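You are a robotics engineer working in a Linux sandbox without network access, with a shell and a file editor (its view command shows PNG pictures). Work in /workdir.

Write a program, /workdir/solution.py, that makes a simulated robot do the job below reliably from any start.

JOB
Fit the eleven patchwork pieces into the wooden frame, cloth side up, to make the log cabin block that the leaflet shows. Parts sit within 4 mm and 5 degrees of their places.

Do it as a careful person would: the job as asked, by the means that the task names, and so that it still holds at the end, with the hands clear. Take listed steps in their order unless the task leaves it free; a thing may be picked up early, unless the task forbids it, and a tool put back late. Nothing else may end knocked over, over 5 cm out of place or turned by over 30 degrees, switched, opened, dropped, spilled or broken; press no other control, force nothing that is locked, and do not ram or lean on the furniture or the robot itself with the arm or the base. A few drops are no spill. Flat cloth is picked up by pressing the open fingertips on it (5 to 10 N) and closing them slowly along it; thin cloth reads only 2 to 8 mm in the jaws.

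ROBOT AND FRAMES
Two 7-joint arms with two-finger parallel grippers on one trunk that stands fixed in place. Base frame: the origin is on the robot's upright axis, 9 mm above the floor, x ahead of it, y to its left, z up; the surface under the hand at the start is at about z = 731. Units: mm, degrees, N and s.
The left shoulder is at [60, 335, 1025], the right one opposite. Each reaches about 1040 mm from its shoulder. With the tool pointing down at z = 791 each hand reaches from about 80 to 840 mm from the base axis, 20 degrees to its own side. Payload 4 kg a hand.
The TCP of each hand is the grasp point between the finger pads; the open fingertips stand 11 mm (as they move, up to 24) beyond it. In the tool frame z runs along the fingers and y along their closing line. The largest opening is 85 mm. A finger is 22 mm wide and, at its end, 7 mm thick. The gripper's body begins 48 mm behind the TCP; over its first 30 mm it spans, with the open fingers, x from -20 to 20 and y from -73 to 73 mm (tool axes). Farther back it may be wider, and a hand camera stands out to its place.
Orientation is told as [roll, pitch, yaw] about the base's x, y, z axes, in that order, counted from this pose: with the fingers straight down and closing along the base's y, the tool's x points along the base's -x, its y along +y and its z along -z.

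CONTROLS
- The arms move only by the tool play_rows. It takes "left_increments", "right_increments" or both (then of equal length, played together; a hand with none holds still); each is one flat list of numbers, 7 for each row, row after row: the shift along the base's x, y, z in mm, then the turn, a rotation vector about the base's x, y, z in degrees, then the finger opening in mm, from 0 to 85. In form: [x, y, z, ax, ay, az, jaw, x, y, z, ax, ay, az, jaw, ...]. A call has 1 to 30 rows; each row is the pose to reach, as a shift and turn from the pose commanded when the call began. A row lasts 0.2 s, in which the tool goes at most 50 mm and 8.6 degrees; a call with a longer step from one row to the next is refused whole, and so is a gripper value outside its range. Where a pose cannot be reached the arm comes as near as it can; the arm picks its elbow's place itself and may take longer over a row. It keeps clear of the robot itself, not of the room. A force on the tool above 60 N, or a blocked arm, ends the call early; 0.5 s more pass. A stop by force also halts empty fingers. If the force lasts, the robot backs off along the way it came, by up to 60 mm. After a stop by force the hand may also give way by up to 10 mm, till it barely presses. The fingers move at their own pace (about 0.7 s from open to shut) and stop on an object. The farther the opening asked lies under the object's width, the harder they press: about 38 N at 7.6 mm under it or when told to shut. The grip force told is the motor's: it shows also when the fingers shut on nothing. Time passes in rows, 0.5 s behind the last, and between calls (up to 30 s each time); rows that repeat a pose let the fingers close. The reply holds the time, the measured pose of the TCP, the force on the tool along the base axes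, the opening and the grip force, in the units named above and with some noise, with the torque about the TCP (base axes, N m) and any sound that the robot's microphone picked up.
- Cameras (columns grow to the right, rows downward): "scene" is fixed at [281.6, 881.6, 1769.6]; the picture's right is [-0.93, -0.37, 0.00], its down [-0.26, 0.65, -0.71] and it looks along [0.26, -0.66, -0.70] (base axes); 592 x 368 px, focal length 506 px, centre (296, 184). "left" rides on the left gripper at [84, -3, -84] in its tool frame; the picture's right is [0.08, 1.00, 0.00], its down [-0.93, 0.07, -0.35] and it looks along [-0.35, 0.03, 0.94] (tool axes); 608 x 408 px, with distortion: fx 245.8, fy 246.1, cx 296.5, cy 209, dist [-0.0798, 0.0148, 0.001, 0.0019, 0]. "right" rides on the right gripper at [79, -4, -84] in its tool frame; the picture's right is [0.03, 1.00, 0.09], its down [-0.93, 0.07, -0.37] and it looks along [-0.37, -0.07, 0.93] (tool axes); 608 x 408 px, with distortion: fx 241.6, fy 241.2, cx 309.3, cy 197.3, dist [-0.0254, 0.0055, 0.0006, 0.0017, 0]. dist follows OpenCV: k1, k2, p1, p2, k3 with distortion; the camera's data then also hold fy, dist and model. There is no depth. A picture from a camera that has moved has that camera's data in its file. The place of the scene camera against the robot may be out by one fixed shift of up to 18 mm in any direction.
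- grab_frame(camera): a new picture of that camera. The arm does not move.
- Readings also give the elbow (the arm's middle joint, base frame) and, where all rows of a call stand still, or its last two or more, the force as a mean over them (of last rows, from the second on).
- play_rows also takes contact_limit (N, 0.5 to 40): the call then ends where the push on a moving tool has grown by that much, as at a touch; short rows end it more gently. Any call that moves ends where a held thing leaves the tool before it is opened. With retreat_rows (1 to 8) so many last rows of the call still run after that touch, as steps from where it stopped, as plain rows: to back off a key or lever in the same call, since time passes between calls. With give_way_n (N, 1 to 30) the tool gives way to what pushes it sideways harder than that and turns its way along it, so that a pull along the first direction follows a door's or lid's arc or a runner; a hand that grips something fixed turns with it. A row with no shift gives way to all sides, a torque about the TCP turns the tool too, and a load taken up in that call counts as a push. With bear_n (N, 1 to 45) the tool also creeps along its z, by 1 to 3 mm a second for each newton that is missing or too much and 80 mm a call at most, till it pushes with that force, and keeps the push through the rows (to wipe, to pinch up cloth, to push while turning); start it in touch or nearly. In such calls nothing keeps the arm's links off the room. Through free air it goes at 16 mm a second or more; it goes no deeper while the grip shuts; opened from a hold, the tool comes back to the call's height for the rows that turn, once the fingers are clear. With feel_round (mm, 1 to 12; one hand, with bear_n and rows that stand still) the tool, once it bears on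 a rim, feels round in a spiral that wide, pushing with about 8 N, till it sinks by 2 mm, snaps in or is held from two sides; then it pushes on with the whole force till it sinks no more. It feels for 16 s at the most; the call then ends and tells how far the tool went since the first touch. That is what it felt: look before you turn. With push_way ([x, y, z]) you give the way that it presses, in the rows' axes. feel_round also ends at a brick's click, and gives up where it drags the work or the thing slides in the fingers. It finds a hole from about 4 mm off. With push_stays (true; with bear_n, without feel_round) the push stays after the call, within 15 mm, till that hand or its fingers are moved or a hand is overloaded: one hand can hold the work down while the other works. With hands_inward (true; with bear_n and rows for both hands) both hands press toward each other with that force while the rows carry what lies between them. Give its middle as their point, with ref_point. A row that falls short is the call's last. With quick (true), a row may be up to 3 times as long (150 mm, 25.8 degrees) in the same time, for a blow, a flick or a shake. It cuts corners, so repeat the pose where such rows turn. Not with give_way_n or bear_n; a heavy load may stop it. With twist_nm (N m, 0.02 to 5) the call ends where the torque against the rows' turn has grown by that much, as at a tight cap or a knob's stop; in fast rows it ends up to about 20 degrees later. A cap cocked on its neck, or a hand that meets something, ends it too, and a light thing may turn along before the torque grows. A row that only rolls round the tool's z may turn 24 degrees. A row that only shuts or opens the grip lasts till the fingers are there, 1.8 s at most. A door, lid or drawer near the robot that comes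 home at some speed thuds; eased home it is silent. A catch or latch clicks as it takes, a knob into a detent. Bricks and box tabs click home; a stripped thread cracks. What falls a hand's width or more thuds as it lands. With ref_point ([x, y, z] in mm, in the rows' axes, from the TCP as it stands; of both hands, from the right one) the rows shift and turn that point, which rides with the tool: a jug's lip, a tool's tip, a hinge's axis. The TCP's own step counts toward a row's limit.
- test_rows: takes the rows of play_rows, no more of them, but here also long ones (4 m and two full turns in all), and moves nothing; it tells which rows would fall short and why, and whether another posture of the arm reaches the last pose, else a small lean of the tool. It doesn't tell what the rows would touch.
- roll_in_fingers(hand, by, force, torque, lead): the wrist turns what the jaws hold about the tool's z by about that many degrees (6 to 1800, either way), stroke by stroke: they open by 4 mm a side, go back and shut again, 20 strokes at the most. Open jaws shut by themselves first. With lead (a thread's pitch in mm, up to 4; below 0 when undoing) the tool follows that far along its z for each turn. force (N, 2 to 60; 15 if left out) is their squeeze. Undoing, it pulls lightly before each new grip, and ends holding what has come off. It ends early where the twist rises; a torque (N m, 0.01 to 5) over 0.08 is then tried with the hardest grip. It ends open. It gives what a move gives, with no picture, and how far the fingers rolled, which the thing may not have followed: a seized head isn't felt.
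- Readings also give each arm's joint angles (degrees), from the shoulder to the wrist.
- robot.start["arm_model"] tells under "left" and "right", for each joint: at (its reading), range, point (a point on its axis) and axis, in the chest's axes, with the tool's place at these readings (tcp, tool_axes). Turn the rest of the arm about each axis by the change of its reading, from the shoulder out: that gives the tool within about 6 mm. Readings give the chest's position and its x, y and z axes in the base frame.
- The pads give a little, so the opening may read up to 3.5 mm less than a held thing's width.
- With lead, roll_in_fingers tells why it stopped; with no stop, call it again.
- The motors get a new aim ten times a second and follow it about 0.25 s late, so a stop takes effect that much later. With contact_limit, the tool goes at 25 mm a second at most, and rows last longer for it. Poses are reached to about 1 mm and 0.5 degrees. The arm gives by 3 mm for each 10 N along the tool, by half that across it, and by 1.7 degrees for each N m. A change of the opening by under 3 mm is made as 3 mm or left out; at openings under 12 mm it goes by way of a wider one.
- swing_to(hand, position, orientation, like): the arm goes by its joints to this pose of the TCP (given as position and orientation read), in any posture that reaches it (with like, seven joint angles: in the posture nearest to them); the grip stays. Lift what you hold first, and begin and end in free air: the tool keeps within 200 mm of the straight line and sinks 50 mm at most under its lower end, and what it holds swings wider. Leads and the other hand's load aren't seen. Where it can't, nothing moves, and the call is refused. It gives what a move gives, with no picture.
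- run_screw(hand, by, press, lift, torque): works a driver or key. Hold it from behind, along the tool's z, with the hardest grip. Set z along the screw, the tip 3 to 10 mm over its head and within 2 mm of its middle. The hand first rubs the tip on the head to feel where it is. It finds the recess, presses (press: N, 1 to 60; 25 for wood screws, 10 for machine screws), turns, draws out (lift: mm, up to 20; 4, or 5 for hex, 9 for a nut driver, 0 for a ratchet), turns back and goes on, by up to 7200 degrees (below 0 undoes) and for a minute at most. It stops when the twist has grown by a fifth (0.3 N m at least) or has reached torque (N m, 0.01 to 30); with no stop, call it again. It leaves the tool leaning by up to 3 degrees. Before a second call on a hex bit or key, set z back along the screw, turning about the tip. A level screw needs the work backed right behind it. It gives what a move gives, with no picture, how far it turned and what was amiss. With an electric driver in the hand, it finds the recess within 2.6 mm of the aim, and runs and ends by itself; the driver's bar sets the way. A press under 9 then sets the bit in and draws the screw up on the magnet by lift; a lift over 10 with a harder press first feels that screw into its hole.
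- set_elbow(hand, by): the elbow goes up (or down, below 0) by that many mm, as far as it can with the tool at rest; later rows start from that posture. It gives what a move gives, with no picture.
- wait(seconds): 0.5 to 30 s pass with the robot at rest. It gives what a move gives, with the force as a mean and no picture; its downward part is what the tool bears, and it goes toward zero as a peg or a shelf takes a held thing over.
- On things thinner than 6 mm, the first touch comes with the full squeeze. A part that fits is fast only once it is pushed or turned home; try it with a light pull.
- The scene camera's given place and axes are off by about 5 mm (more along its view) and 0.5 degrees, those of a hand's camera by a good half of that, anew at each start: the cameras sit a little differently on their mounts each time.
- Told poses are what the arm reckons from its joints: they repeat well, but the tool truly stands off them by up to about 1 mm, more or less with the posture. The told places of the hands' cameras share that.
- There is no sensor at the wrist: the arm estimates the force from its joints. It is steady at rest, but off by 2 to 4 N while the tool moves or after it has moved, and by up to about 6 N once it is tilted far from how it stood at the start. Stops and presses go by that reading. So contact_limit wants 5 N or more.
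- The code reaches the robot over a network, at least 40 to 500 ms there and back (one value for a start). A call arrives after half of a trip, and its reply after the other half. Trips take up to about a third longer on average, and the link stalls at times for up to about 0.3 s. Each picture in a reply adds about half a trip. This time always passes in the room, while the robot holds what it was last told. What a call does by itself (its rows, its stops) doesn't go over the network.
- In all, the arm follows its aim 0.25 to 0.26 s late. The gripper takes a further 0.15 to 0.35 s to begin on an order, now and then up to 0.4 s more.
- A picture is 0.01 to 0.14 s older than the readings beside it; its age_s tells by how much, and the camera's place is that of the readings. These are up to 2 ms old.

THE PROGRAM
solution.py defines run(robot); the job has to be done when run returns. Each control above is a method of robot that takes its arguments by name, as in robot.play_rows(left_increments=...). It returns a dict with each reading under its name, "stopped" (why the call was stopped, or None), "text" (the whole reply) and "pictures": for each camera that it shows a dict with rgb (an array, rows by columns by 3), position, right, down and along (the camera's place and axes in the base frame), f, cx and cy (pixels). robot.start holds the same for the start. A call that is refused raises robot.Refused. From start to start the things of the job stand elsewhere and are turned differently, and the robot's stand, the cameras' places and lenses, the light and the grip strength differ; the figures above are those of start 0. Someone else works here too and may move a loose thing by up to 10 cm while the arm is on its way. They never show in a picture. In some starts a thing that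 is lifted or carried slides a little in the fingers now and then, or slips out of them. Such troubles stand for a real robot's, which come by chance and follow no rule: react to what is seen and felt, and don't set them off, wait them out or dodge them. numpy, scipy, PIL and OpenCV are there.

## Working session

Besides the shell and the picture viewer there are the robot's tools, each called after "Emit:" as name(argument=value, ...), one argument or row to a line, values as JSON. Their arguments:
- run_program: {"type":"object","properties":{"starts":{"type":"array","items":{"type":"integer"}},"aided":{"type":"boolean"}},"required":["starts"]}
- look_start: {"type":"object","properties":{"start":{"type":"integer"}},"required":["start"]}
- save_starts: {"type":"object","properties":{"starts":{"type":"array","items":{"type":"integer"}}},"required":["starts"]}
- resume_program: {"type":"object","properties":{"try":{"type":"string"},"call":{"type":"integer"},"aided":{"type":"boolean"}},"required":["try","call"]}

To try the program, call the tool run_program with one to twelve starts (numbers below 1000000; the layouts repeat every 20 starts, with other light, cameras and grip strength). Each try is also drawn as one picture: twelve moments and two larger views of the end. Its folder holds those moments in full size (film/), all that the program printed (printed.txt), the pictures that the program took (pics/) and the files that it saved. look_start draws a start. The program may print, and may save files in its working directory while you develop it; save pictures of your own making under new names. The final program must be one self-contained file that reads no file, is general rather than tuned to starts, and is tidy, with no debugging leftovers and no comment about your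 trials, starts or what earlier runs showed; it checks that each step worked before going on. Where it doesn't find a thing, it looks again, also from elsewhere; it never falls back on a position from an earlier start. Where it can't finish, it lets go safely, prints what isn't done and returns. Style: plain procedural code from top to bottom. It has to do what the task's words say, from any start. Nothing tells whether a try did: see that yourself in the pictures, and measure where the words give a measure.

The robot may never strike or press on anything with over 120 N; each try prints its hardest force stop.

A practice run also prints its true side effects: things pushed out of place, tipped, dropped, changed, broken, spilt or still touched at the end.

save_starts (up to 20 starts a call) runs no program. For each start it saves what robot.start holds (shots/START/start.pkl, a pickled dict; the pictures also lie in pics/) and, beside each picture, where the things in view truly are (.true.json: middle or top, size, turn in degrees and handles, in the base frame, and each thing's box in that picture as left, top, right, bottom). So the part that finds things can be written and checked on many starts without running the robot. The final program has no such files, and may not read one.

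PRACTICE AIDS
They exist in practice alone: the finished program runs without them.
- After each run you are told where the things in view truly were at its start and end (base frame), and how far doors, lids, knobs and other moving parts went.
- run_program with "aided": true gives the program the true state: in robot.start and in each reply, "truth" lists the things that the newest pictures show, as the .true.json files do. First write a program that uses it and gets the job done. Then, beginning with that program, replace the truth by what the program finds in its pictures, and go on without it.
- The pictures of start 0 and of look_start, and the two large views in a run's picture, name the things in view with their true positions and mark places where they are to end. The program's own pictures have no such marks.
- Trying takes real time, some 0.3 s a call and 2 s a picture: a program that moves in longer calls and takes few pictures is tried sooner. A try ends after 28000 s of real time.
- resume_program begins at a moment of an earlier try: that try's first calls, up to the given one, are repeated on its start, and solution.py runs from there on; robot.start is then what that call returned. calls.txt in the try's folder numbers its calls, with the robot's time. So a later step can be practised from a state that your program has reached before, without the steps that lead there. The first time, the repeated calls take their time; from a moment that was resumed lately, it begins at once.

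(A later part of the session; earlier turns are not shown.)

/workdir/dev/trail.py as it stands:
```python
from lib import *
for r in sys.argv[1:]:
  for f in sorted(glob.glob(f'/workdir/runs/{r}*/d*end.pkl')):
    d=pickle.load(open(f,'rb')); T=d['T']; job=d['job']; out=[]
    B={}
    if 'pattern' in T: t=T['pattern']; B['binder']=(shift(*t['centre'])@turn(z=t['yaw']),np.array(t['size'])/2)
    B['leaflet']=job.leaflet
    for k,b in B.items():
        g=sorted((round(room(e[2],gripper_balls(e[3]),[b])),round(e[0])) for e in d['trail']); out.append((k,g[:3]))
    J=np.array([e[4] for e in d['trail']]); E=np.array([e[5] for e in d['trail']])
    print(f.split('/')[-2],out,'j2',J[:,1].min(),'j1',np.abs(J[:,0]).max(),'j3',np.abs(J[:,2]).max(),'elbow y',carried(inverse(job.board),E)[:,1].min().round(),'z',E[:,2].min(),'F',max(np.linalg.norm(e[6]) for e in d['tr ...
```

```bash
cd /workdir && wc -l dev/p*.py && python3 dev/trail.py 017 && cat dev/p1.py dev/p2.py
```

```text
  217 dev/p1.py
  345 dev/p2.py
  359 dev/p3.py
  317 dev/p4.py
  135 dev/p5.py
  186 dev/p6.py
  272 dev/p7.py
   50 dev/p8.py
 1881 total
017_start60 [('binder', [(97, 118), (106, 122), (111, 73)]), ('leaflet', [(26, 552), (34, 550), (35, 553)])] j2 24.3 j1 43.8 j3 37.0 elbow y -439.0 z 1105.1 F 4.0
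017_start61 [('binder', [(44, 258), (46, 255), (75, 259)]), ('leaflet', [(43, 350), (51, 349), (56, 352)])] j2 20.0 j1 44.3 j3 45.1 elbow y -400.0 z 1130.0 F 4.0
017_start64 [('binder', [(33, 115), (33, 117), (34, 118)]), ('leaflet', [(33, 503), (40, 505), (42, 502)])] j2 24.5 j1 41.6 j3 42.1 elbow y -396.0 z 1114.0 F 6.0
017_start65 [('binder', [(45, 103), (47, 104), (47, 105)]), ('leaflet', [(51, 459), (55, 458), (56, 461)])] j2 23.6 j1 39.5 j3 42.2 elbow y -339.0 z 1114.1 F 6.0
017_start66 [('binder', [(61, 109), (62, 114), (85, 116)]), ('leaflet', [(78, 573), (81, 571), (81, 575)])] j2 24.5 j1 59.1 j3 42.2 elbow y -388.0 z 1110.3 F 6.0
017_start69 [('binder', [(24, 105), (34, 110), (81, 111)]), ('leaflet', [(24, 471), (24, 473), (27, 474)])] j2 24.4 j1 62.9 j3 45.9 elbow y -438.0 z 1132.0 F 5.0
017_start70 [('binder', [(51, 129), (57, 133), (63, 135)]), ('leaflet', [(33, 484), (34, 486), (38, 488)])] j2 24.1 j1 59.5 j3 42.2 elbow y -369.0 z 1129.1 F 4.0
017_start71 [('binder', [(86, 116), (88, 117), (88, 118)]), ('leaflet', [(34, 446), (34, 447), (35, 405)])] j2 24.1 j1 43.9 j3 38.5 elbow y -355.0 z 1124.8 F 5.0
"""Fit the eleven patchwork pieces into the frame, as the leaflet shows.

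Poses are 4 x 4 matrices in the base frame, in mm. The frame's and the board's
own axes are x away from the robot, y to its left and z up; a piece's are x
along its length and z out of its cloth side.
"""
from itertools import product
from types import SimpleNamespace

import cv2
import numpy as np
from scipy.optimize import least_squares, minimize
from scipy.spatial import ConvexHull
from scipy.spatial.transform import Rotation

HANDS = ("left", "right")
SIDE = {"left": 1.0, "right": -1.0}
OTHER = {"left": "right", "right": "left"}
DOWN = np.diag([-1.0, 1.0, -1.0, 1.0])
WRIST = 309.5           # from the wrist's bend to the TCP
STRETCH = 729.0         # farthest usable distance of the wrist from the shoulder
TABLE_GUESS = 740.0


class Stuck(Exception):
    """A step cannot be done."""


# ---------------------------------------------------------------- geometry

def shift(x=0.0, y=0.0, z=0.0):
    pose = np.eye(4)
    pose[:3, 3] = x, y, z
    return pose


def turn(x=0.0, y=0.0, z=0.0):
    """The pose that turns by a rotation vector given in degrees."""
    pose = np.eye(4)
    pose[:3, :3] = cv2.Rodrigues(np.radians([float(x), float(y), float(z)]))[0]
    return pose


def inverse(pose):
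    back = np.eye(4)
    back[:3, :3] = pose[:3, :3].T
    back[:3, 3] = -pose[:3, :3].T @ pose[:3, 3]
    return back


def carried(pose, points):
    """Points given in the axes of a pose, in the axes that the pose is given in."""
    return np.asarray(points, float) @ pose[:3, :3].T + pose[:3, 3]


def turn_vector(pose):
    return Rotation.from_matrix(pose[:3, :3]).as_rotvec(degrees=True)


def heading(vector):
    return np.degrees(np.arctan2(vector[1], vector[0]))


def wrapped(angle, period=360.0):
    return (angle + period / 2) % period - period / 2


def tool_pose(position, yaw, lean=(0.0, 0.0)):
    return shift(*position) @ turn(*lean) @ turn(z=yaw) @ DOWN


def lean_and_yaw(pose):
    """Split a tool pose into a lean (a level rotation vector) and a yaw."""
    up = -pose[:3, 2]
    axis = np.array([-up[1], up[0]])
    sine = np.linalg.norm(axis)
    lean = axis / max(sine, 1e-9) * np.degrees(np.arctan2(sine, up[2]))
    return lean, heading(-(turn(*-lean) @ pose)[:3, 0])


def tip_reach(opening):
    """How far the fingertips stand beyond the TCP."""
    return float(np.interp(opening, [0, 15, 32, 45, 60, 72, 85], [24.3, 24.6, 23.7, 22.0, 19.1, 15.8, 11.3]))


# ------------------------------------------------------------------ motion

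def measured(job, hand):
    pose = shift(*job.reading[hand + "_position"])
    pose[:3, :3] = Rotation.from_euler("xyz", job.reading[hand + "_orientation"], degrees=True).as_matrix()
    return pose @ DOWN


def arm_line(job, hand, pose):
    """From the shoulder to the wrist."""
    return pose[:3, 3] - WRIST * pose[:3, 2] - job.shoulder[hand]


def winding(job, hand, pose):
    """The tool's yaw against the arm, 0 to 360: the last joint cannot pass through 0."""
    return (lean_and_yaw(pose)[1] - heading(arm_line(job, hand, pose))) % 360


def in_reach(job, hand, pose, spare=0.0):
    return (330 < np.linalg.norm(arm_line(job, hand, pose)) < STRETCH - spare
            and 14 < winding(job, hand, pose) < 346)


def leaned_into_reach(job, hand, pose, spare=8.0, about=None, least=0):
    """The pose, leaning toward the shoulder (about the TCP or another point) as little as the arm needs."""
    line = arm_line(job, hand, pose)
    axis = np.array([line[1], -line[0]]) / np.hypot(*line[:2])
    pivot = shift(*(pose[:3, 3] if about is None else about))
    for angle in range(min(least, 54), 55):
        leaned = pivot @ turn(*axis * angle) @ inverse(pivot) @ pose
        if np.linalg.norm(arm_line(job, hand, leaned)) < STRETCH - spare:
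            break
    return leaned


def arm_chain(job, hand, angles):
    """The tool's pose, and each joint's axis and a point on it, at these joint angles."""
    model, pose, axes, points = job.robot.start["arm_model"][hand], shift(*job.reading["chest position"]), [], []
    for angle, at, point, axis in zip(angles, model["at"], np.array(model["point"]), np.array(model["axis"])):
        axes.append(pose[:3, :3] @ axis)
        points.append(carried(pose, point))
        pose = pose @ shift(*point) @ turn(*axis * (angle - at)) @ shift(*-point)
    tool = shift(*model["tcp"])
    tool[:3, :3] = np.transpose(model["tool_axes"])
    return pose @ tool, np.array(axes), np.array(points)


def elbow_track(job, hand, poses):
    """Where the elbow will be as the tool goes through the poses: the arm moves its joints as little as it can."""
    angles = np.array(job.reading[hand + "_joint angles"], float)
    for pose in poses:
        for _ in range(2):
            tool, axes, points = arm_chain(job, hand, angles)
            rates = np.vstack([np.radians(np.cross(axes, tool[:3, 3] - points).T), axes.T])
            angles += np.linalg.pinv(rates) @ [*(pose - tool)[:3, 3], *turn_vector(pose @ inverse(tool))]
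        yield points[3]


def play(job, hand, poses, jaw=None, **options):
    """Go through the poses, one row each. Tells whether the last one was reached."""
    if jaw is not None:
        job.jaw[hand] = float(np.clip(jaw, 0, 85))
    for first in range(0, len(poses), 30):
        aim, part, rows = job.aim[hand], poses[first:first + 30], []
        for pose in part:
            rows += [*(pose[:3, 3] - aim[:3, 3]), *turn_vector(pose @ inverse(aim)), job.jaw[hand]]
        job.reading = job.robot.play_rows(**{hand + "_increments": [float(v) for v in rows]}, **options)
        job.robot.trail.append((job.reading['time'], hand, part, job.jaw[hand], job.reading[hand + '_joint angles'], job.reading[hand + '_elbow'], job.reading[hand + '_wrist_force'], job.reading['stopped'], measured(job, hand)))  # DBG
        actual, aim = measured(job, hand), part[-1]
        gap, twist = actual[:3, 3] - aim[:3, 3], turn_vector(inverse(aim) @ actual)
        if job.held and job.held.hand == hand and job.reading[hand + "_opening"] < 2 * job.held.half[1] - 6:
            note(job, 'SLIP', str(job.reading['stopped'])[:17], actual[:3, 3])  # DBG
            job.aim[hand] = actual
            raise Stuck(f"the {part_with(job).name} piece slipped out of the fingers")
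        if job.reading["stopped"] or np.linalg.norm(gap) > 5 or np.linalg.norm(twist) > 2.5:
            note(job, 'PLAY', hand, gap, twist, job.reading[hand + '_joint angles'], job.reading[hand + '_wrist_force'], job.reading['text'].split('chest axes')[-1].split(']]')[-1][:200].strip()) if 'as much as was asked' not in job.reading['text'] and 'bear_n' not in options and not getattr(job, 'quiet', 0) else None  # DBG
            job.aim[hand] = actual
            return False
        # The robot does not tell its commanded pose, so our copy is drawn toward the readings.
        gap *= 1.0 if np.linalg.norm(gap) > 1.7 else 0.2
        twist *= 1.0 if np.linalg.norm(twist) > 0.9 else 0.2
        job.aim[hand] = shift(*gap) @ aim @ turn(*twist)
    return True


def straight(start, end, step=30.0, swing=6.0):
    """Poses along the straight way from one pose to another, the first one left out."""
    way, twist = end[:3, 3] - start[:3, 3], turn_vector(inverse(start) @ end)
    count = max(1, int(np.ceil(max(np.linalg.norm(way) / step, np.linalg.norm(twist) / swing))))
    return [shift(*way * k / count) @ start @ turn(*twist * k / count) for k in range(1, count + 1)]


def move(job, hand, *stations, step=30.0, swing=6.0, rest=0, **options):
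    """Go straight from station to station, and rest at the last one for some rows."""
    poses = [job.aim[hand]]
    for station in stations:
        poses += straight(poses[-1], station, step, swing)
    return play(job, hand, poses[1:] + poses[-1:] * rest, **options)


def sweep(job, hand, start, wound, end):
    """Poses from start (where the tool's winding is as given) to end, the way round that the wrist allows."""
    (lean0, yaw0), (lean1, yaw1) = lean_and_yaw(start), lean_and_yaw(end)
    spin = (winding(job, hand, end) - wound
            + wrapped(heading(arm_line(job, hand, end)) - heading(arm_line(job, hand, start))))
    spin += wrapped(yaw1 - yaw0 - spin)
    way = end[:3, 3] - start[:3, 3]
    count = int(np.ceil(max(np.linalg.norm(way) / 32, np.hypot(spin, np.linalg.norm(lean1 - lean0)) / 6.5, 1)))
    pace = np.array([0.3, 0.7] + [1.0] * max(count - 2, 0) + [0.7, 0.3])
    poses = [start]
    for part in np.cumsum(pace) / pace.sum():
        pose = tool_pose(start[:3, 3] + part * way, yaw0 + part * spin, lean0 + part * (lean1 - lean0))
        poses += straight(poses[-1], leaned_into_reach(job, hand, pose, 0.0), 45.0, 8.0)
    return poses[1:]


def present_winding(job, hand):
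    told = 180 - SIDE[hand] * job.reading[hand + "_joint angles"][6]
    return told + wrapped(winding(job, hand, job.aim[hand]) - told)


def viewpoint(job, hand, target, distance, yaw, lean=0):
    """The tool pose from which the hand's camera sees a point clear of the fingers."""
    sighted = carried(job.mount[hand], distance * np.array([0.0, -0.22, 0.975]))
    return leaned_into_reach(job, hand, tool_pose(target, yaw) @ shift(*-sighted), 10.0, target, lean)


def camera_pose(picture):
    pose = shift(*picture["position"])
    left, _, right = np.linalg.svd(np.array([picture["right"], picture["down"], picture["along"]], float).T)
    pose[:3, :3] = left @ right
    return pose


# ---------------------------------------------------------------- pictures

CORNERS = np.array(list(product((-1.0, 1.0), repeat=3)))


def block(low, high):
    """The eight corners of an upright box."""
    return np.where(CORNERS < 0, low, high).astype(float)


def gripper_hulls(opening):
    """Convex parts, in the tool's axes, that together hold all that a hand camera sees of its gripper."""
    tip, half = tip_reach(opening), opening / 2
    hulls = [np.vstack([block([-32, -36, -72], [32, 36, -62]), block([-20, -36, -62], [20, 36, -50])])]
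    for side in (np.array([1, 1, 1]), np.array([1, -1, 1])):
        end = block([-11, half, tip], [11, half + 8, tip])
        back = block([-9, half, tip - 38], [9, half + 14, tip - 8])
        root = block([-13, half, tip - 44], [13, half + 15, tip - 36])
        joint = block([-17, half, tip - 58], [17, half + 28, tip - 44])
        knuckle = block([-20, 4, -80], [20, 52 + half / 2, -66])
        hulls += [np.vstack([end, back, root]) * side, np.vstack([joint, knuckle]) * side]
    return hulls


def eye_pose(job, view):
    return view.told @ job.fix[view.hand]


def project(job, view, points):
    """Pixels of points of the base frame; far outside the picture for what the camera cannot see."""
    local = carried(inverse(eye_pose(job, view)), points)
    depth = np.maximum(local[..., 2], 1e-3)
    x, y = local[..., 0] / depth, local[..., 1] / depth
    k1, k2, p1, p2, k3 = view.dist
    inside = x * x + y * y < view.widest
    square = np.minimum(x * x + y * y, view.widest)
    gain = 1 + square * (k1 + square * (k2 + square * k3))
    column = x * gain + inside * (2 * p1 * x * y + p2 * (square + 2 * x * x))
    row = y * gain + inside * (p1 * (square + 2 * y * y) + 2 * p2 * x * y)
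    return np.clip(np.stack([column, row], -1) * view.focal + view.centre, -3000, 3000)


def sampled(image, pixels):
    flat = pixels.reshape(-1, pixels.shape[-2], 2).astype(np.float32)
    return cv2.remap(image, flat, None, cv2.INTER_LINEAR).reshape(pixels.shape[:-1] + image.shape[2:])


def tones(rgb):
    """Logarithmic brightness, redness and yellowness: shade and colour casts only shift them."""
    red, green, blue = np.moveaxis(np.log(np.maximum(rgb, 0) + 8.0), -1, 0)
    light = np.log(rgb @ np.float32([0.3, 0.55, 0.15]) + 8.0)
    return np.stack([light, red - green, (red + green) / 2 - blue], -1).astype(np.float32)


def make_view(job, hand, picture, opening):
    """A hand camera's picture with its lens, its place, and where the gripper leaves it clear."""
    view = SimpleNamespace(
        hand=hand, told=camera_pose(picture), rgb=picture["rgb"].astype(np.float32),
        focal=np.array([picture["f"], picture.get("fy", picture["f"])]),
        centre=np.array([picture["cx"], picture["cy"]]), dist=np.array(picture.get("dist", np.zeros(5)), float))
    view.tool = view.told @ inverse(job.mount[hand])
    lens = np.array([[view.focal[0], 0, view.centre[0]], [0, view.focal[1], view.centre[1]], [0, 0, 1]])
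    pixels = np.dstack(np.indices(view.rgb.shape[:2], np.float32)[::-1])
    rays = cv2.undistortPoints(pixels.reshape(-1, 1, 2), lens, view.dist).reshape(pixels.shape)
    view.widest = 1.05 * float((rays ** 2).sum(-1).max())
    hidden = np.zeros((1000, 1000), np.uint8)
    for hull in gripper_hulls(opening):
        local = carried(inverse(job.mount[hand] @ job.fix[hand]), hull)
        spots = 500 + 250 * local[:, :2] / np.maximum(local[:, 2:], 2.0)
        cv2.fillConvexPoly(hidden, cv2.convexHull(np.round(spots).astype(np.int32)), 1)
    hidden = cv2.dilate(sampled(hidden, 500 + 250 * rays), np.ones((5, 5), np.uint8))
    view.clear = 1 - hidden.astype(np.float32)
    return view


def look(job, hand):
    picture = job.robot.grab_frame(camera=hand)["pictures"][hand]
    return make_view(job, hand, picture, job.reading[hand + "_opening"])


def behind(eye, points, boxes):
    """Which points are hidden from the eye by any of the boxes (pose, half sizes)."""
    hidden = np.zeros(points.shape[:-1], bool)
    for pose, half in boxes:
        start = carried(inverse(pose), eye)
        way = carried(inverse(pose), points) - start
        way[np.abs(way) < 1e-9] = 1e-9
        one, two = (-half - start) / way, (half - start) / way
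        enter, leave = np.minimum(one, two).max(-1), np.maximum(one, two).min(-1)
        hidden |= (enter < leave) & (enter < 1) & (leave > 0)
    return hidden


def plane_grid(pose, half_x, half_y, pitch):
    """Points on a pose's xy plane; rows run along its y, columns along its x."""
    x, y = np.meshgrid(np.arange(-half_x, half_x + 0.01, pitch), np.arange(-half_y, half_y + 0.01, pitch))
    return carried(pose, np.stack([x, y, np.zeros_like(x)], -1))


def flattened(job, view, grid):
    """The picture's colours at the points of a grid, and where they are seen at all."""
    pixels = project(job, view, grid)
    return sampled(view.rgb, pixels), sampled(view.clear, pixels) > 0.99


def oblong(size, half_x, half_y, angle):
    """A kernel that is 1 within a turned rectangle; all lengths in pixels."""
    y, x = np.mgrid[-size:size + 1, -size:size + 1]
    cos, sin = np.cos(np.radians(angle)), np.sin(np.radians(angle))
    inside = np.minimum(half_x - np.abs(cos * x + sin * y), half_y - np.abs(cos * y - sin * x))
    return np.clip(inside + 0.5, 0, 1).astype(np.float32)


def mean_under(image, kernel):
    return cv2.filter2D(image, -1, kernel / kernel.sum(), borderType=cv2.BORDER_CONSTANT)


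# ------------------------------------------------------------ edge fitting

FINE = 0.25             # pixels between the samples across an edge


def rim_walls(half_x, half_y, top, foot, pitch, facing=1.0):
    """Short stretches of the four walls of a rectangle: rows of top point, half stretch, outward way, drop."""
    walls = []
    for out in ([1, 0, 0], [0, 1, 0], [-1, 0, 0], [0, -1, 0]):
        out = np.array(out, float)
        along = np.array([-out[1], out[0], 0])
        distance, length = (half_x, half_y - 2) if out[0] else (half_y, half_x - 2)
        count = max(2, round(2 * length / pitch))
        for place in (np.arange(count) + 0.5) * 2 * length / count - length:
            walls.append([out * distance + along * place + [0, 0, top], along * length / count,
                          out * facing, [0, 0, foot - top]])
    return np.array(walls)


def edge_profile(job, view, pose, walls, span, boxes):
    """For each wall in sight, how well the picture shows it at each shift across its expected place."""
    eye = eye_pose(job, view)[:3, 3]
    top = carried(pose, walls[:, 0])
    along, out, drop = (walls[:, k] @ pose[:3, :3].T for k in (1, 2, 3))
    facing = ((eye - top) * out).sum(1) > 0
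    outline = top + drop * facing[:, None]
    line = project(job, view, outline[:, None] + along[:, None] * np.linspace(-1, 1, 15)[:, None])
    middle, tangent = line[:, 7], line[:, -1] - line[:, 0]
    length = np.linalg.norm(tangent, axis=1)
    normal = tangent[:, ::-1] * [1, -1] / np.maximum(length, 1e-6)[:, None]
    normal *= np.sign(((project(job, view, outline + out) - middle) * normal).sum(1))[:, None]
    width = ((middle - project(job, view, top)) * normal).sum(1)
    probes = np.stack([np.full(len(top), 3.0), -width - 3.0], 1)
    probes = line[:, ::7, None] + normal[:, None, None] * probes[:, None, :, None]
    seen = (length > 2) & (sampled(view.clear, probes).min((1, 2)) > 0.99)
    ends = along[:, None] * np.array([-1, 0, 1])[:, None]
    seen &= ~behind(eye, top[:, None] + ends, boxes).any(1)
    if not seen.any():
        return None
    footless = behind(eye, outline[:, None] + ends, boxes).any(1)[seen]
    line, normal, width = line[seen], normal[seen], width[seen]
    steps = np.arange(-span - 4, span + 4 + FINE / 2, FINE)
    rise, changes, insides = 0.0, [], []
    for back in (np.where(footless, width, 0), width):
        pixels = line[:, :, None] + normal[:, None, None] * (steps - back[:, None])[:, None, :, None]
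        colours = cv2.GaussianBlur(np.sort(sampled(view.rgb, pixels), axis=1)[:, 2:9].mean(1), (17, 1), 3.0)
        clear = cv2.erode(sampled(view.clear, pixels[:, ::7]).min(1), np.ones((1, 21), np.uint8))[:, 16:-16] > 0.99
        step = (colours[:, 18:-14] - colours[:, 14:-18]) / np.sqrt(colours.mean((1, 2), keepdims=True) + 8)
        rise = rise + np.linalg.norm(step - 0.75 * step.mean(-1, keepdims=True), axis=-1)
        insides.append(tones(colours[:, 8:-24]) - job.grey[view.hand])
        changes.append((tones(colours[:, 24:-8]) - tones(colours[:, 8:-24])) * clear[..., None])
    peak = np.zeros(rise.shape, bool)
    peak[:, 1:-1] = (rise[:, 1:-1] >= rise[:, :-2]) & (rise[:, 1:-1] > rise[:, 2:])
    hue = np.linalg.norm(changes[0][..., 1:], axis=-1)
    strength = 1.5 * hue + 0.5 * np.abs(changes[0][..., 0]) + 0.5 * np.abs(changes[1][..., 0])
    return SimpleNamespace(
        view=view, index=np.flatnonzero(seen), points=carried(inverse(pose), outline[seen]), normal=normal,
        level=(line[:, 7] * normal).sum(1), shifts=steps[16:-16], strength=strength, peak=peak,
        outer=changes[0], inner=changes[1], insides=insides, width=width)


def edge_profiles(job, views, pose, walls, span, boxes=()):
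    return [profile for profile in (edge_profile(job, view, pose, walls, span, boxes) for view in views) if profile]


def misfit(job, profile, pose):
    """How far, in pixels across them, the walls of a thing at this pose lie from where the profiles were taken."""
    return (project(job, profile.view, carried(pose, profile.points)) * profile.normal).sum(-1) - profile.level


def best_shifts(profile, around=0.0, within=np.inf):
    """The shift with the strongest edge for each wall, and how much it is to be trusted (0 to 1)."""
    strength = profile.strength * profile.peak * (np.abs(profile.shifts - np.reshape(around, (-1, 1))) <= within)
    return profile.shifts[strength.argmax(1)], np.clip((strength.max(1) - 0.05) / 0.17, 0, 1)


def nudged(pose, step):
    """A pose shifted (mm) and turned about its own middle (degrees) along the base's axes."""
    return shift(*pose[:3, 3] + step[:3]) @ turn(*step[3:6]) @ shift(*-pose[:3, 3]) @ pose


def softened(errors, scale):
    """Errors whose squares grow only slowly beyond the scale, so that false edges count little."""
    return np.sign(errors) * scale * np.sqrt(np.log1p((errors / scale) ** 2))


def slopes(job, profile, pose):
    """Pixels by which each wall shifts for a unit of each of the six nudges."""
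    return np.stack([misfit(job, profile, nudged(pose, step)) for step in np.eye(6)]) - misfit(job, profile, pose)


def voted(job, pose, profiles, steps):
    """The pose, nudged by the one of the steps that lays its walls on the strongest edges."""
    votes = np.zeros(len(steps))
    for profile in profiles:
        worth = profile.peak * profile.strength ** 2 / (profile.strength ** 2 + 0.05)
        worth = np.pad(cv2.GaussianBlur(worth, (21, 1), 4.0), ((0, 0), (1, 1)))
        shifts = misfit(job, profile, pose) + steps @ slopes(job, profile, pose)
        columns = np.round((shifts - profile.shifts[0]) / FINE).astype(int) + 1
        votes += worth[np.arange(len(worth)), np.clip(columns, 0, worth.shape[1] - 1)].sum(1)
    return nudged(pose, steps[(votes - 1e-4 * np.abs(steps).sum(1)).argmax()])


def level_steps(far, angle, count=9):
    """A lattice of nudges along the table and about the upright."""
    spread = np.linspace(-1, 1, 2 * count + 1)
    return np.array([(far * x, far * y, 0, 0, 0, angle * a) for x, y, a in product(spread, spread, spread[1::2])])


def snapped(job, pose, profiles, stiffness, within=2.0):
    """The pose that fits the edges near it best; stiffness says how little each nudge may be used."""
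    if not profiles:
        return pose
    matrix = np.hstack([slopes(job, profile, pose) for profile in profiles]).T
    present = [misfit(job, profile, pose) for profile in profiles]
    found = [best_shifts(profile, now, within) for profile, now in zip(profiles, present)]
    wanted = np.concatenate([shifts for shifts, _ in found]) - np.concatenate(present)
    trust, step = np.concatenate([trust for _, trust in found]), np.zeros(6)
    for scale in (within, within / 2, 0.6, 0.5, 0.5):
        weights = trust / (1 + ((matrix @ step - wanted) / scale) ** 2)
        step = np.linalg.solve(matrix.T * weights @ matrix + np.diag(np.square(stiffness)), matrix.T * weights @ wanted)
    return nudged(pose, step)


def support(job, pose, profiles, within=2.0):
    """For each wall in sight: its number, and how clearly an edge lies where the pose has it (0 to 1)."""
    index, clear = [np.zeros(0, int)], [np.zeros(0)]
    for profile in profiles:
        expected = misfit(job, profile, pose)
        shifts, trust = best_shifts(profile, expected, within)
        index.append(profile.index)
        clear.append(trust * (1 - (0.8 * (shifts - expected) / within) ** 2))
    return np.concatenate(index), np.concatenate(clear)


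LEVEL = np.array([0.2, 0.2, 100, 100, 100, 0.2])
LEANING = np.array([0.2, 0.2, 1.5, 0.8, 0.8, 0.2])


# --------------------------------------------------------------- the frame

# Sizes in units of a piece's width.
OUTER, INNER, RIM, FLOOR, THICK = 117 / 32, 97 / 32, 14 / 32, 5 / 32, 0.5


def frame_walls(unit, empty):
    walls = [rim_walls(OUTER * unit, OUTER * unit, RIM * unit, 0, 18)]
    if empty:
        walls.append(rim_walls(INNER * unit, INNER * unit, RIM * unit, FLOOR * unit, 18, -1))
    return np.vstack(walls)


def frame_profiles(job, views, pose, span, empty, boxes=()):
    """Edge profiles of the frame, keeping only changes of the kind that its walls make."""
    walls = frame_walls(job.unit, empty)
    profiles = edge_profiles(job, views, pose, walls, span, boxes)
    for profile in profiles:
        outside = (walls[profile.index, 0] * walls[profile.index, 2]).sum(1) > 0
        paler = profile.outer[..., 1] + profile.outer[..., 2] < 0
        dark_wall = np.sqrt(np.maximum(profile.outer[..., 0], 0) * np.maximum(-profile.inner[..., 0], 0))
        profile.strength = np.where(outside[:, None], profile.strength * paler,
                                    dark_wall * (profile.width > 2.5)[:, None])
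    return profiles


def grey_tone(view):
    """The tone that grey things have in this camera's pictures."""
    tone = tones(cv2.blur(view.rgb, (5, 5)))[view.clear > 0]
    grey = np.median(tone, 0)
    for _ in range(3):
        grey = np.median(tone[np.linalg.norm(tone[:, 1:] - grey[1:], axis=1) < 0.15], 0)
    return grey * np.float32([0, 1, 1])


def search_frame(job, views, height):
    """The frame's rough pose: a square band of brown with colour inside and none around. None if there is none."""
    pitch = 3.0
    grid = plane_grid(shift(620, 0, height + RIM * job.unit), 390, 600, pitch)
    brown, coloured, count = (np.zeros(grid.shape[:2], np.float32) for _ in range(3))
    for view in views:
        rgb, seen = flattened(job, view, grid)
        _, red, yellow = np.moveaxis(tones(rgb) - job.grey[view.hand], -1, 0)
        brown += seen * np.clip((np.minimum(red + 0.1, yellow) - 0.14) / 0.12, 0, 1) * (red < 2 * yellow)
        coloured += seen * np.clip((np.hypot(red, yellow) - 0.12) / 0.12, 0, 1)
        count += seen
    brown, coloured = brown / np.maximum(count, 1), coloured / np.maximum(count, 1)
    best, pose = 0.6, None
    for angle in np.arange(-45, 45, 3.0):
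        hole, square, around = (oblong(66, half / pitch, half / pitch, angle)
                                for half in job.unit * np.array([INNER, OUTER, OUTER + 0.6]))
        score = (0.6 * mean_under(brown, square - hole) + 0.4 * mean_under(coloured, hole)
                 - 0.6 * mean_under(brown, around - square))
        if score.max() > best:
            best, spot = score.max(), grid[np.unravel_index(score.argmax(), score.shape)]
            pose = shift(spot[0], spot[1], height) @ turn(z=angle)
    return pose


def calibrate(job, views, spans):
    """Fit the empty frame's pose and size, and how the hand cameras truly sit, to all these views of it.

    Gives the share of the frame's walls in sight that were found where the fit has them.
    """
    told = np.array([0.3, 0.3, 0.3, 3.0, 3.0, 3.0] * 2)
    for span in spans:
        profiles = frame_profiles(job, views, job.frame, span, span < 5)
        if not profiles:
            return 0.0
        found = [best_shifts(profile) for profile in profiles]
        frame, unit = job.frame, job.unit
        start = [0.0] * 5 + [v for hand in HANDS for v in (*job.fix[hand][:3, 3], *turn_vector(job.fix[hand]))]

        def residuals(values):
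            job.frame = nudged(frame, np.array([*values[:3], 0, 0, values[3]]))
            job.unit = unit + values[4]
            for hand, fix in zip(HANDS, (values[5:11], values[11:])):
                job.fix[hand] = shift(*fix[:3]) @ turn(*fix[3:])
            sized = job.frame @ np.diag([job.unit / unit] * 3 + [1])
            parts = [softened(misfit(job, p, sized) - shifts, span / 5) * trust
                     for p, (shifts, trust) in zip(profiles, found)]
            felt = [10 * (job.frame[2, 3] + FLOOR * job.unit - floor) for floor in job.felt.values()]
            return np.concatenate(parts + [values[5:] * told * max(1, span / 3), felt, [0.3 * values[4]]])

        residuals(least_squares(residuals, start, max_nfev=15).x)
    return np.mean(np.concatenate([(np.abs(misfit(job, p, job.frame) - shifts) < 1.5) & (trust > 0.2)
                                   for p, (shifts, trust) in zip(profiles, found)]))
```

```bash
cd /workdir && cat dev/p3.py
```

```text
# --------------------------------------------- the board and its surroundings

BOARD = np.array([163.0, 378.0, 4.5])      # half sizes
PANEL = 52.0                               # half width of the leaflet's picture of the block from above

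# Length in units, and redness and yellowness against grey, of each cloth.
CLOTHS = {
    "beige": (6, 0.14, 0.26), "orange": (5, 0.34, 0.62), "purple": (5, 0.29, -0.49),
    "blue": (4, -0.27, -0.58), "white": (4, -0.01, -0.03), "pink": (3, 0.29, 0.03),
    "teal": (3, -0.82, -0.43), "green": (2, -0.51, 0.12), "yellow": (2, 0.13, 0.83),
    "cream": (1, 0.04, 0.16), "red": (1, 1.11, 0.47),
}
LENGTH = {name: cloth[0] for name, cloth in CLOTHS.items()}


def likeness(name, tone):
    """How well tones (against grey) suit a cloth, 0 to 1. Its hue is held to more closely than its strength."""
    cloth = np.float32(CLOTHS[name][1:])
    strength = np.linalg.norm(cloth)
    along = tone[..., 1:] @ (cloth / strength)
    across = tone[..., 1:] @ (cloth[::-1] * np.float32([1, -1]) / strength)
    scale = np.maximum(along, strength) if strength > 0.4 else strength
    return np.exp(-0.5 * ((along - strength) / (0.06 + 0.25 * scale)) ** 2 - 0.5 * (across / (0.05 + 0.18 * scale)) ** 2)


def find_board(job, views, pose):
    """Note where the board lies, near a pose, by the outer side of its red edge."""
    walls = rim_walls(BOARD[0], BOARD[1], 0, -2 * BOARD[2], 25)
    for span in (16, 5):
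        profiles = edge_profiles(job, views, pose, walls, span)
        for profile in profiles:
            profile.strength = np.maximum(-profile.outer[..., 1], 0)
        pose = snapped(job, voted(job, pose, profiles, level_steps(1.2 * span, 0.2 * span)), profiles, LEVEL)
    job.board = pose


def spirals():
    """All ways to lay the block: lists, from the outside in, of (length, middle, outward way) in units."""
    for quarter, sense in product(range(4), (1, -1)):
        low, high, places = np.array([-3.0, -3.0]), np.array([3.0, 3.0]), []
        for step in range(len(CLOTHS)):
            out = np.round(turn(z=90 * (quarter + sense * step))[:2, 0])
            size = high - low
            places.append((round(size @ np.abs(out[::-1])), (low + high) / 2 + out * (size - 1) / 2, out))
            low, high = low - np.minimum(out, 0), high - np.maximum(out, 0)
        yield places


def find_panel(job, views):
    """The leaflet's picture of the block from above: a dark square band on white, upright on the leaning sheet."""
    pitch, best, pose = 1.5, 0.25, None
    sheet = job.board @ shift(BOARD[0] + 30, 0, -2 * BOARD[2]) @ turn(y=-62)
    grid = plane_grid(sheet @ shift(x=140), 190, 380, pitch)
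    for view in views:
        rgb, seen = flattened(job, view, grid)
        light = tones(rgb)[..., 0]
        for half in PANEL * np.arange(0.88, 1.13, 0.03) / pitch:
            hole, square, around = (oblong(46, h, h, 0) for h in (half * INNER / OUTER, half, half + 3))
            score = mean_under(light, around - square) - mean_under(light, square - hole)
            score -= np.sqrt(np.abs(mean_under(light ** 2, square - hole) - mean_under(light, square - hole) ** 2))
            score *= mean_under(seen.astype(np.float32), around) > 0.999
            if score.max() > best:
                best, spot = score.max(), grid[np.unravel_index(score.argmax(), score.shape)]
                eye = eye_pose(job, view)[:3, 3]
                pose = sheet.copy()
                pose[:3, 3] = eye + (spot - eye) * PANEL / (half * pitch)
    if pose is None:
        return None
    for span in (5, 3, 2):
        profiles = edge_profiles(job, views, pose, rim_walls(PANEL, PANEL, 0, 0, 13), span)
        for profile in profiles:
            profile.strength = np.maximum(profile.outer[..., 0], 0)
        pose = snapped(job, pose, profiles, np.array([0.2, 0.2, 0.2, 3, 1, 0.3]), span)
    return pose if support(job, pose, profiles)[1].mean() > 0.6 else None


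def read_leaflet(job, views):
    """Note where the leaflet stands and which piece it shows where. Tells whether it could be read."""
    panel = find_panel(job, views)
    if panel is None:
        return False
    unit = PANEL / OUTER

    def tone_at(middle, half):
        grid = plane_grid(panel @ shift(*middle * unit), *half * unit, 1.0)
        shares = [(view, *flattened(job, view, grid)) for view in views]
        shares = [tones(rgb[seen].mean(0)) - job.grey[view.hand] for view, rgb, seen in shares if seen.all()]
        return np.mean(shares, 0) if shares else np.full(3, np.nan)

    margins = [tone_at(np.array(way) * (OUTER + 0.25), np.array([0.1, 0.1])) for way in ((0, 1), (0, -1), (-1, 0))]
    paper, readings = np.median(margins, 0), []
    for places in spirals():
        seen = [tone_at(middle, np.abs(out[::-1]) * (length - 1) / 2 + 0.3) - paper for length, middle, out in places]
        names = []
        for length in range(6, 0, -1):
            pair = [name for name in CLOTHS if LENGTH[name] == length]
            names += max((pair, pair[::-1]), key=lambda order: sum(map(likeness, order, seen[len(names):])))
        readings.append((np.nan_to_num(np.mean(list(map(likeness, names, seen)))), names, places))
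    readings.sort(key=lambda reading: -reading[0])
    job.dbg = [r[0] for r in readings[:2]]  # DBG
    if readings[0][0] < max(0.3, 1.3 * readings[1][0]):
        return False
    _, names, places = readings[0]
    job.places = {name: (middle, out) for name, (_, middle, out) in zip(names, places)}
    job.leaflet = (panel @ shift(82, 135, -20), np.array([154.0, 218.0, 24.0]))
    return True


def frame_boxes(job):
    """The floor and the four bars of the frame."""
    unit = job.unit
    bar = np.array([(OUTER - INNER) / 2, OUTER, RIM / 2]) * unit
    boxes = [(job.frame @ shift(z=FLOOR * unit / 2), np.array([INNER, INNER, FLOOR / 2]) * unit)]
    return boxes + [(job.frame @ turn(z=angle) @ shift((OUTER + INNER) / 2 * unit, 0, bar[2]), bar)
                    for angle in (0, 90, 180, 270)]


def piece_boxes(job, without=None):
    return [(piece.pose, piece.half) for name, piece in job.pieces.items() if name != without]


def fixed_boxes(job):
    """Table, board and frame."""
    table = (job.board @ shift(z=-2 * BOARD[2] - 50), np.array([900.0, 900.0, 50.0]))
    return [table, (job.board @ shift(z=-BOARD[2]), BOARD)] + frame_boxes(job)


def find_clutter(job, views):
    """Note where other things stand beside the board: whatever no view shows as bare table."""
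    pitch = 5.0
    grid = plane_grid(job.board @ shift(50, 0, -2 * BOARD[2]), 350, 700, pitch)
    bare, coloured = np.zeros(grid.shape[:2], bool), np.zeros(grid.shape[:2], bool)
    known = [(pose, half + 6) for pose, half in fixed_boxes(job)[1:] + piece_boxes(job) + [job.leaflet]]
    for view in views:
        rgb, seen = flattened(job, view, grid)
        seen &= ~behind(eye_pose(job, view)[:3, 3], grid, known)
        strength = np.linalg.norm((tones(rgb) - job.grey[view.hand])[..., 1:], axis=-1)
        bare |= seen & (strength < 0.22)
        coloured |= seen & (strength > 0.35)
    taken = cv2.morphologyEx((coloured & ~bare).astype(np.uint8), cv2.MORPH_OPEN, np.ones((7, 7), np.uint8))
    count, labels, stats, _ = cv2.connectedComponentsWithStats(taken)
    job.clutter = []
    for label in range(1, count):
        (x, y), (length, width), angle = cv2.minAreaRect(grid[labels == label][:, :2].astype(np.float32))
        height = 60.0 if stats[label, cv2.CC_STAT_AREA] * pitch ** 2 < 9000 else 350.0
        if min(length, width) > 1.6 * job.unit:
            job.clutter.append((shift(x, y, grid[0, 0, 2] + height / 2) @ turn(z=angle),
                                np.array([length + 24, width + 24, height]) / 2))


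# -------------------------------------------------------------- the pieces

def half_sizes(job, name, on_edge=False):
    across = (THICK, 1.0) if on_edge else (1.0, THICK)
    return np.array([LENGTH[name], *across]) * job.unit / 2


def heights(points, boxes):
    """The height of the highest top face of the boxes over or under each point."""
    highest = np.full(len(points), -np.inf)
    for pose, half in boxes:
        local, up = carried(inverse(pose), points), pose[2, :3]
        rise = (half[2] - local[:, 2]) / up[2]
        inside = (np.abs(local[:, :2] + rise[:, None] * up[:2]) <= half[:2]).all(1)
        highest = np.where(inside, np.maximum(highest, points[:, 2] + rise), highest)
    return highest


def settled(pose, half, boxes):
    """The pose in which a piece with its middle over the same spot rests on the boxes."""
    flat = shift(*pose[:2, 3]) @ turn(z=heading(pose[:3, 0]))
    x, y = np.meshgrid(np.linspace(-1, 1, 41) * (half[0] - 2), np.linspace(-1, 1, 17) * (half[1] - 2))
    underside, rest = np.stack([x.ravel(), y.ravel(), np.full(x.size, -half[2])], 1), flat
    for _ in range(2):
        ground = carried(rest, underside)
        ground[:, 2] = heights(ground, boxes)
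        if np.ptp(ground[:, 2]) < 0.1:
            return flat @ shift(z=ground[0, 2] + half[2])
        planes = ConvexHull(np.vstack([carried(inverse(flat), ground), [0, 0, 0]])).equations
        planes = planes[planes[:, 2] > 0.6]
        plane = planes[(planes[:, 3] / planes[:, 2]).argmax()]
        sine = np.hypot(*plane[:2])
        lean = np.array([-plane[1], plane[0]]) / max(sine, 1e-9) * np.degrees(np.arcsin(sine))
        rest = flat @ shift(z=(half[2] - plane[3]) / plane[2]) @ turn(*lean)
    return rest


def resting(pose, half, boxes):
    """The different ways in which a piece can rest on the boxes about here: level, or leaning on something."""
    poses = [shift(*pose[:2, 3], heights(pose[None, :3, 3], boxes)[0] + half[2]) @ turn(z=heading(pose[:3, 0]))]
    for x, y in ((0, 0), (7, 0), (-7, 0), (0, 7), (0, -7)):
        rest = settled(pose @ shift(x, y), half, boxes)
        rest[:2, 3] = pose[:2, 3]
        if all(np.abs((carried(rest, CORNERS * half) - carried(other, CORNERS * half))[:, 2]).max() > 2.5
               for other in poses):
            poses.append(rest)
    return poses


def piece_walls(half):
    return rim_walls(half[0], half[1], half[2], -half[2], 12)


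def piece_profiles(job, name, views, pose, half, span, boxes):
    """Edge profiles of a piece, keeping the changes that have its colour on their inner side."""
    profiles = edge_profiles(job, views, pose, piece_walls(half), span, boxes)
    contrast = 0.6 + 3 * np.hypot(*CLOTHS[name][1:])
    for profile in profiles:
        inside, top = (likeness(name, tone) for tone in profile.insides)
        outside = likeness(name, profile.insides[0] + profile.outer)
        profile.strength *= np.clip(4 * top, 0.1, 1) * np.clip(1.6 + 2 * (inside - outside), 0.3, 1) / contrast
    return profiles


def colour_matches(job, name, views, pose, half, boxes):
    """For each square of a piece's top in sight, how well its colour suits the cloth, 0 to 1."""
    matches = []
    for view, cell in product(views, np.arange(LENGTH[name]) - (LENGTH[name] - 1) / 2):
        grid = plane_grid(pose @ shift(cell * job.unit, 0, half[2]), job.unit / 2 - 3, half[1] - 3, 2.0)
        rgb, seen = flattened(job, view, grid)
        if seen.mean() > 0.6 and not behind(eye_pose(job, view)[:3, 3], grid[::4, ::4], boxes).any():
            matches.append(min(1.0, 2.5 * likeness(name, tones(rgb[seen].mean(0)) - job.grey[view.hand])))
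    return matches


def conviction(job, name, views, pose, half, boxes):
    """How surely the views show the piece at this pose, 0 to 1: edges on all sides, and its colour on top."""
    index, clear = support(job, pose, piece_profiles(job, name, views, pose, half, 2.5, boxes))
    outward = piece_walls(half)[index, 2]
    sides = [clear[outward @ way > 0.5] for way in ((1, 0, 0), (-1, 0, 0), (0, 1, 0), (0, -1, 0))]
    sides = [side.mean() if len(side) else 0.35 for side in sides]
    colours = colour_matches(job, name, views, pose, half, boxes)
    job.why = (np.array(sides), np.array(colours))  # DBG
    return (np.mean(sides) + min(sides) / 2) / 1.5 * np.mean(colours) if colours else 0.0


def fit_from(job, name, views, pose, half, far):
    """The piece as the views show it within so many mm of a pose: pose, half sizes, conviction, whether level."""
    level = np.abs(pose[2, :2]) @ half[:2] < 1.0
    boxes = [(other, size - 1.0) for other, size in frame_boxes(job)[1:] + piece_boxes(job, name)
             if np.linalg.norm(other[:2, 3] - pose[:2, 3]) < half[0] + size.max() + 60]
    spots = carried(pose, np.array([[-1, 0, 0], [0, 0, 0], [1, 0, 0]]) * half)
    views = [view for view in views if sampled(view.clear, project(job, view, spots)).any()]
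    views = sorted(views, key=lambda view: np.linalg.norm(view.told[:3, 3] - pose[:3, 3]))[:4]
    for reach in (far, 3.0) if views else ():
        span = np.ceil(1.2 * reach * views[0].focal[0] / np.linalg.norm(views[0].told[:3, 3] - pose[:3, 3])) + 2
        profiles = piece_profiles(job, name, views, pose, half, span, boxes if reach < 7 else ())
        lengthwise = np.outer(np.linspace(-2 * reach, 2 * reach, 81), [*pose[:2, 0], 0, 0, 0, 0])
        for steps in (level_steps(reach, min(18.0, 40 * reach / half[0])), lengthwise):
            pose = snapped(job, voted(job, pose, profiles, steps), profiles, LEVEL if level else LEANING)
    return SimpleNamespace(pose=pose, half=half, level=level, conviction=conviction(job, name, views, pose, half, boxes))


def fit_piece(job, name, views, guess, far=10.0, on_edge=False):
    """The best of the fits from all the ways in which the piece can rest near a guess."""
    half = half_sizes(job, name, on_edge)
    under = fixed_boxes(job) + [(p.pose, p.half) for other, p in job.pieces.items() if other != name and p.level]
    fits = [fit_from(job, name, views, pose, half, far) for pose in resting(guess, half, under)]
    for piece in fits:
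        if not piece.level:
            piece.conviction *= 0.96
        elif abs(settled(piece.pose, half, under)[2, 3] - piece.pose[2, 3]) > 3:
            piece.conviction *= 0.85
    return max(fits, key=lambda piece: piece.conviction)


def outline_maps(job, views, grid, pitch):
    """Tones on a level grid and their changes along its columns and rows, mostly from the view most overhead."""
    total, weights = np.zeros(grid.shape[:2] + (9,), np.float32), np.zeros(grid.shape[:2] + (1,), np.float32)
    for view in views:
        eye = eye_pose(job, view)[:3, 3]
        pixels = project(job, view, grid)
        seen = (sampled(view.clear, pixels) > 0.99) & ~behind(eye, grid, [job.leaflet])
        seen = cv2.erode(seen.astype(np.uint8), np.ones((5, 5), np.uint8))
        rgb = cv2.GaussianBlur(view.rgb, (0, 0), 0.4 * pitch * view.focal[0] / (eye[2] - grid[0, 0, 2]))
        tone = tones(sampled(rgb, pixels)) - job.grey[view.hand]
        distance = np.linalg.norm(grid - eye, axis=-1)
        weight = (seen * ((eye[2] - grid[..., 2]) / distance) ** 12 * (300 / distance) ** 4)[..., None]
        total += weight * np.dstack([tone, 2 * np.gradient(tone, axis=1), 2 * np.gradient(tone, axis=0)])
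        weights += weight
    return np.split(total / np.maximum(weights, 1e-20), 3, axis=-1)


def likely_places(job, names, views, area, half_x, half_y, on_edge=False):
    """For each of the pieces, the few poses within an area at which outlines and colours suit it best."""
    pitch = job.unit / 16
    wide, tall = half_sizes(job, names[0], on_edge)[1:]
    grid = plane_grid(area @ shift(z=2 * tall), half_x, half_y, pitch)
    tone, by_column, by_row = outline_maps(job, views, grid, pitch)
    size = tone.shape[1::-1]
    colour = {name: np.clip(2.5 * likeness(name, cv2.GaussianBlur(tone, (0, 0), 0.3 * wide / pitch)), 0, 1)
              for name in names}
    best = {name: np.zeros(tone.shape[:2] + (2,), np.float32) for name in names}

    def moved(image, way):
        return cv2.warpAffine(image, np.float32([[1, 0, -way[0]], [0, 1, -way[1]]]), size, flags=cv2.INTER_NEAREST)

    def edges(normal, half_length):
        change = by_column * np.float32(normal[0]) + by_row * np.float32(normal[1])
        change = mean_under(change, oblong(8, 0.5, half_length, heading(normal)))
        change = np.sqrt(change ** 2 @ np.float32([1, 2, 2]))
        return cv2.dilate(change / (change + 0.12), np.ones((2, 2), np.uint8))

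    for angle in np.arange(0, 180, 3.0):
        along, across = turn(z=angle)[:2, :2].T
        flanks, ends = edges(across, 7), edges(along, wide / pitch - 1)
        flanks = np.sqrt(moved(flanks, across * wide / pitch) * moved(flanks, -across * wide / pitch))
        for name in names:
            length = LENGTH[name]
            cells = flanks * colour[name]
            score = np.mean([moved(cells, along * (16 * k - 8 * (length - 1))) for k in range(length)], 0)
            score *= np.sqrt(moved(ends, along * 8 * length) * moved(ends, -along * 8 * length))
            better = score > best[name][..., 0]
            best[name][better] = np.stack([score[better], np.full(better.sum(), angle)], 1)
    places = {name: [] for name in names}
    for name in names:
        score = best[name][..., 0].copy()
        while len(places[name]) < 4 and score.max() > max(0.06, 0.45 * best[name][..., 0].max()):
            row, column = np.unravel_index(score.argmax(), score.shape)
            angle = heading(area[:3, 0]) + best[name][row, column, 1]
            places[name].append(shift(*grid[row, column]) @ turn(z=angle) @ shift(z=-tall))
            cv2.circle(score, (int(column), int(row)), 7, 0, -1)
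    return places


SURE = 0.72


def search_pieces(job, names, views, area, half_x, half_y, on_edge=False):
    """Look for these pieces in an area and note those that are found. Gives the doubtful finds, the best first."""
    found = []
    for name, guesses in likely_places(job, names, views, area, half_x, half_y, on_edge).items():
        for guess in guesses:
            found.append((name, fit_piece(job, name, views, guess, on_edge=on_edge)))
            if found[-1][1].conviction > 0.88:
                break
    job.dbg = found  # DBG
    found.sort(key=lambda entry: -entry[1].conviction - 0.03 * LENGTH[entry[0]])
    for name, piece in found:
        if piece.conviction > SURE and unclaimed(job, name, piece):
            job.pieces[name] = piece
    return [(name, piece) for name, piece in found if piece.conviction > 0.25 and unclaimed(job, name, piece)]


def unclaimed(job, name, piece):
    """Whether a piece is still missing, and no other one is known to lie where it seems to."""
    core = carried(piece.pose, np.linspace([4 - piece.half[0], 0, 0], [piece.half[0] - 4, 0, 0], 20))
    return name not in job.pieces and clearance(core, piece_boxes(job)).min() > 0


def clearance(points, boxes):
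    """How far each point is from the nearest of the boxes; below zero inside one."""
    nearest = np.full(np.shape(points)[:-1], np.inf)
    for pose, half in boxes:
        beyond = np.abs(carried(inverse(pose), points)) - half
        nearest = np.minimum(nearest, np.linalg.norm(np.maximum(beyond, 0), axis=-1) + np.minimum(beyond.max(-1), 0))
    return nearest
```

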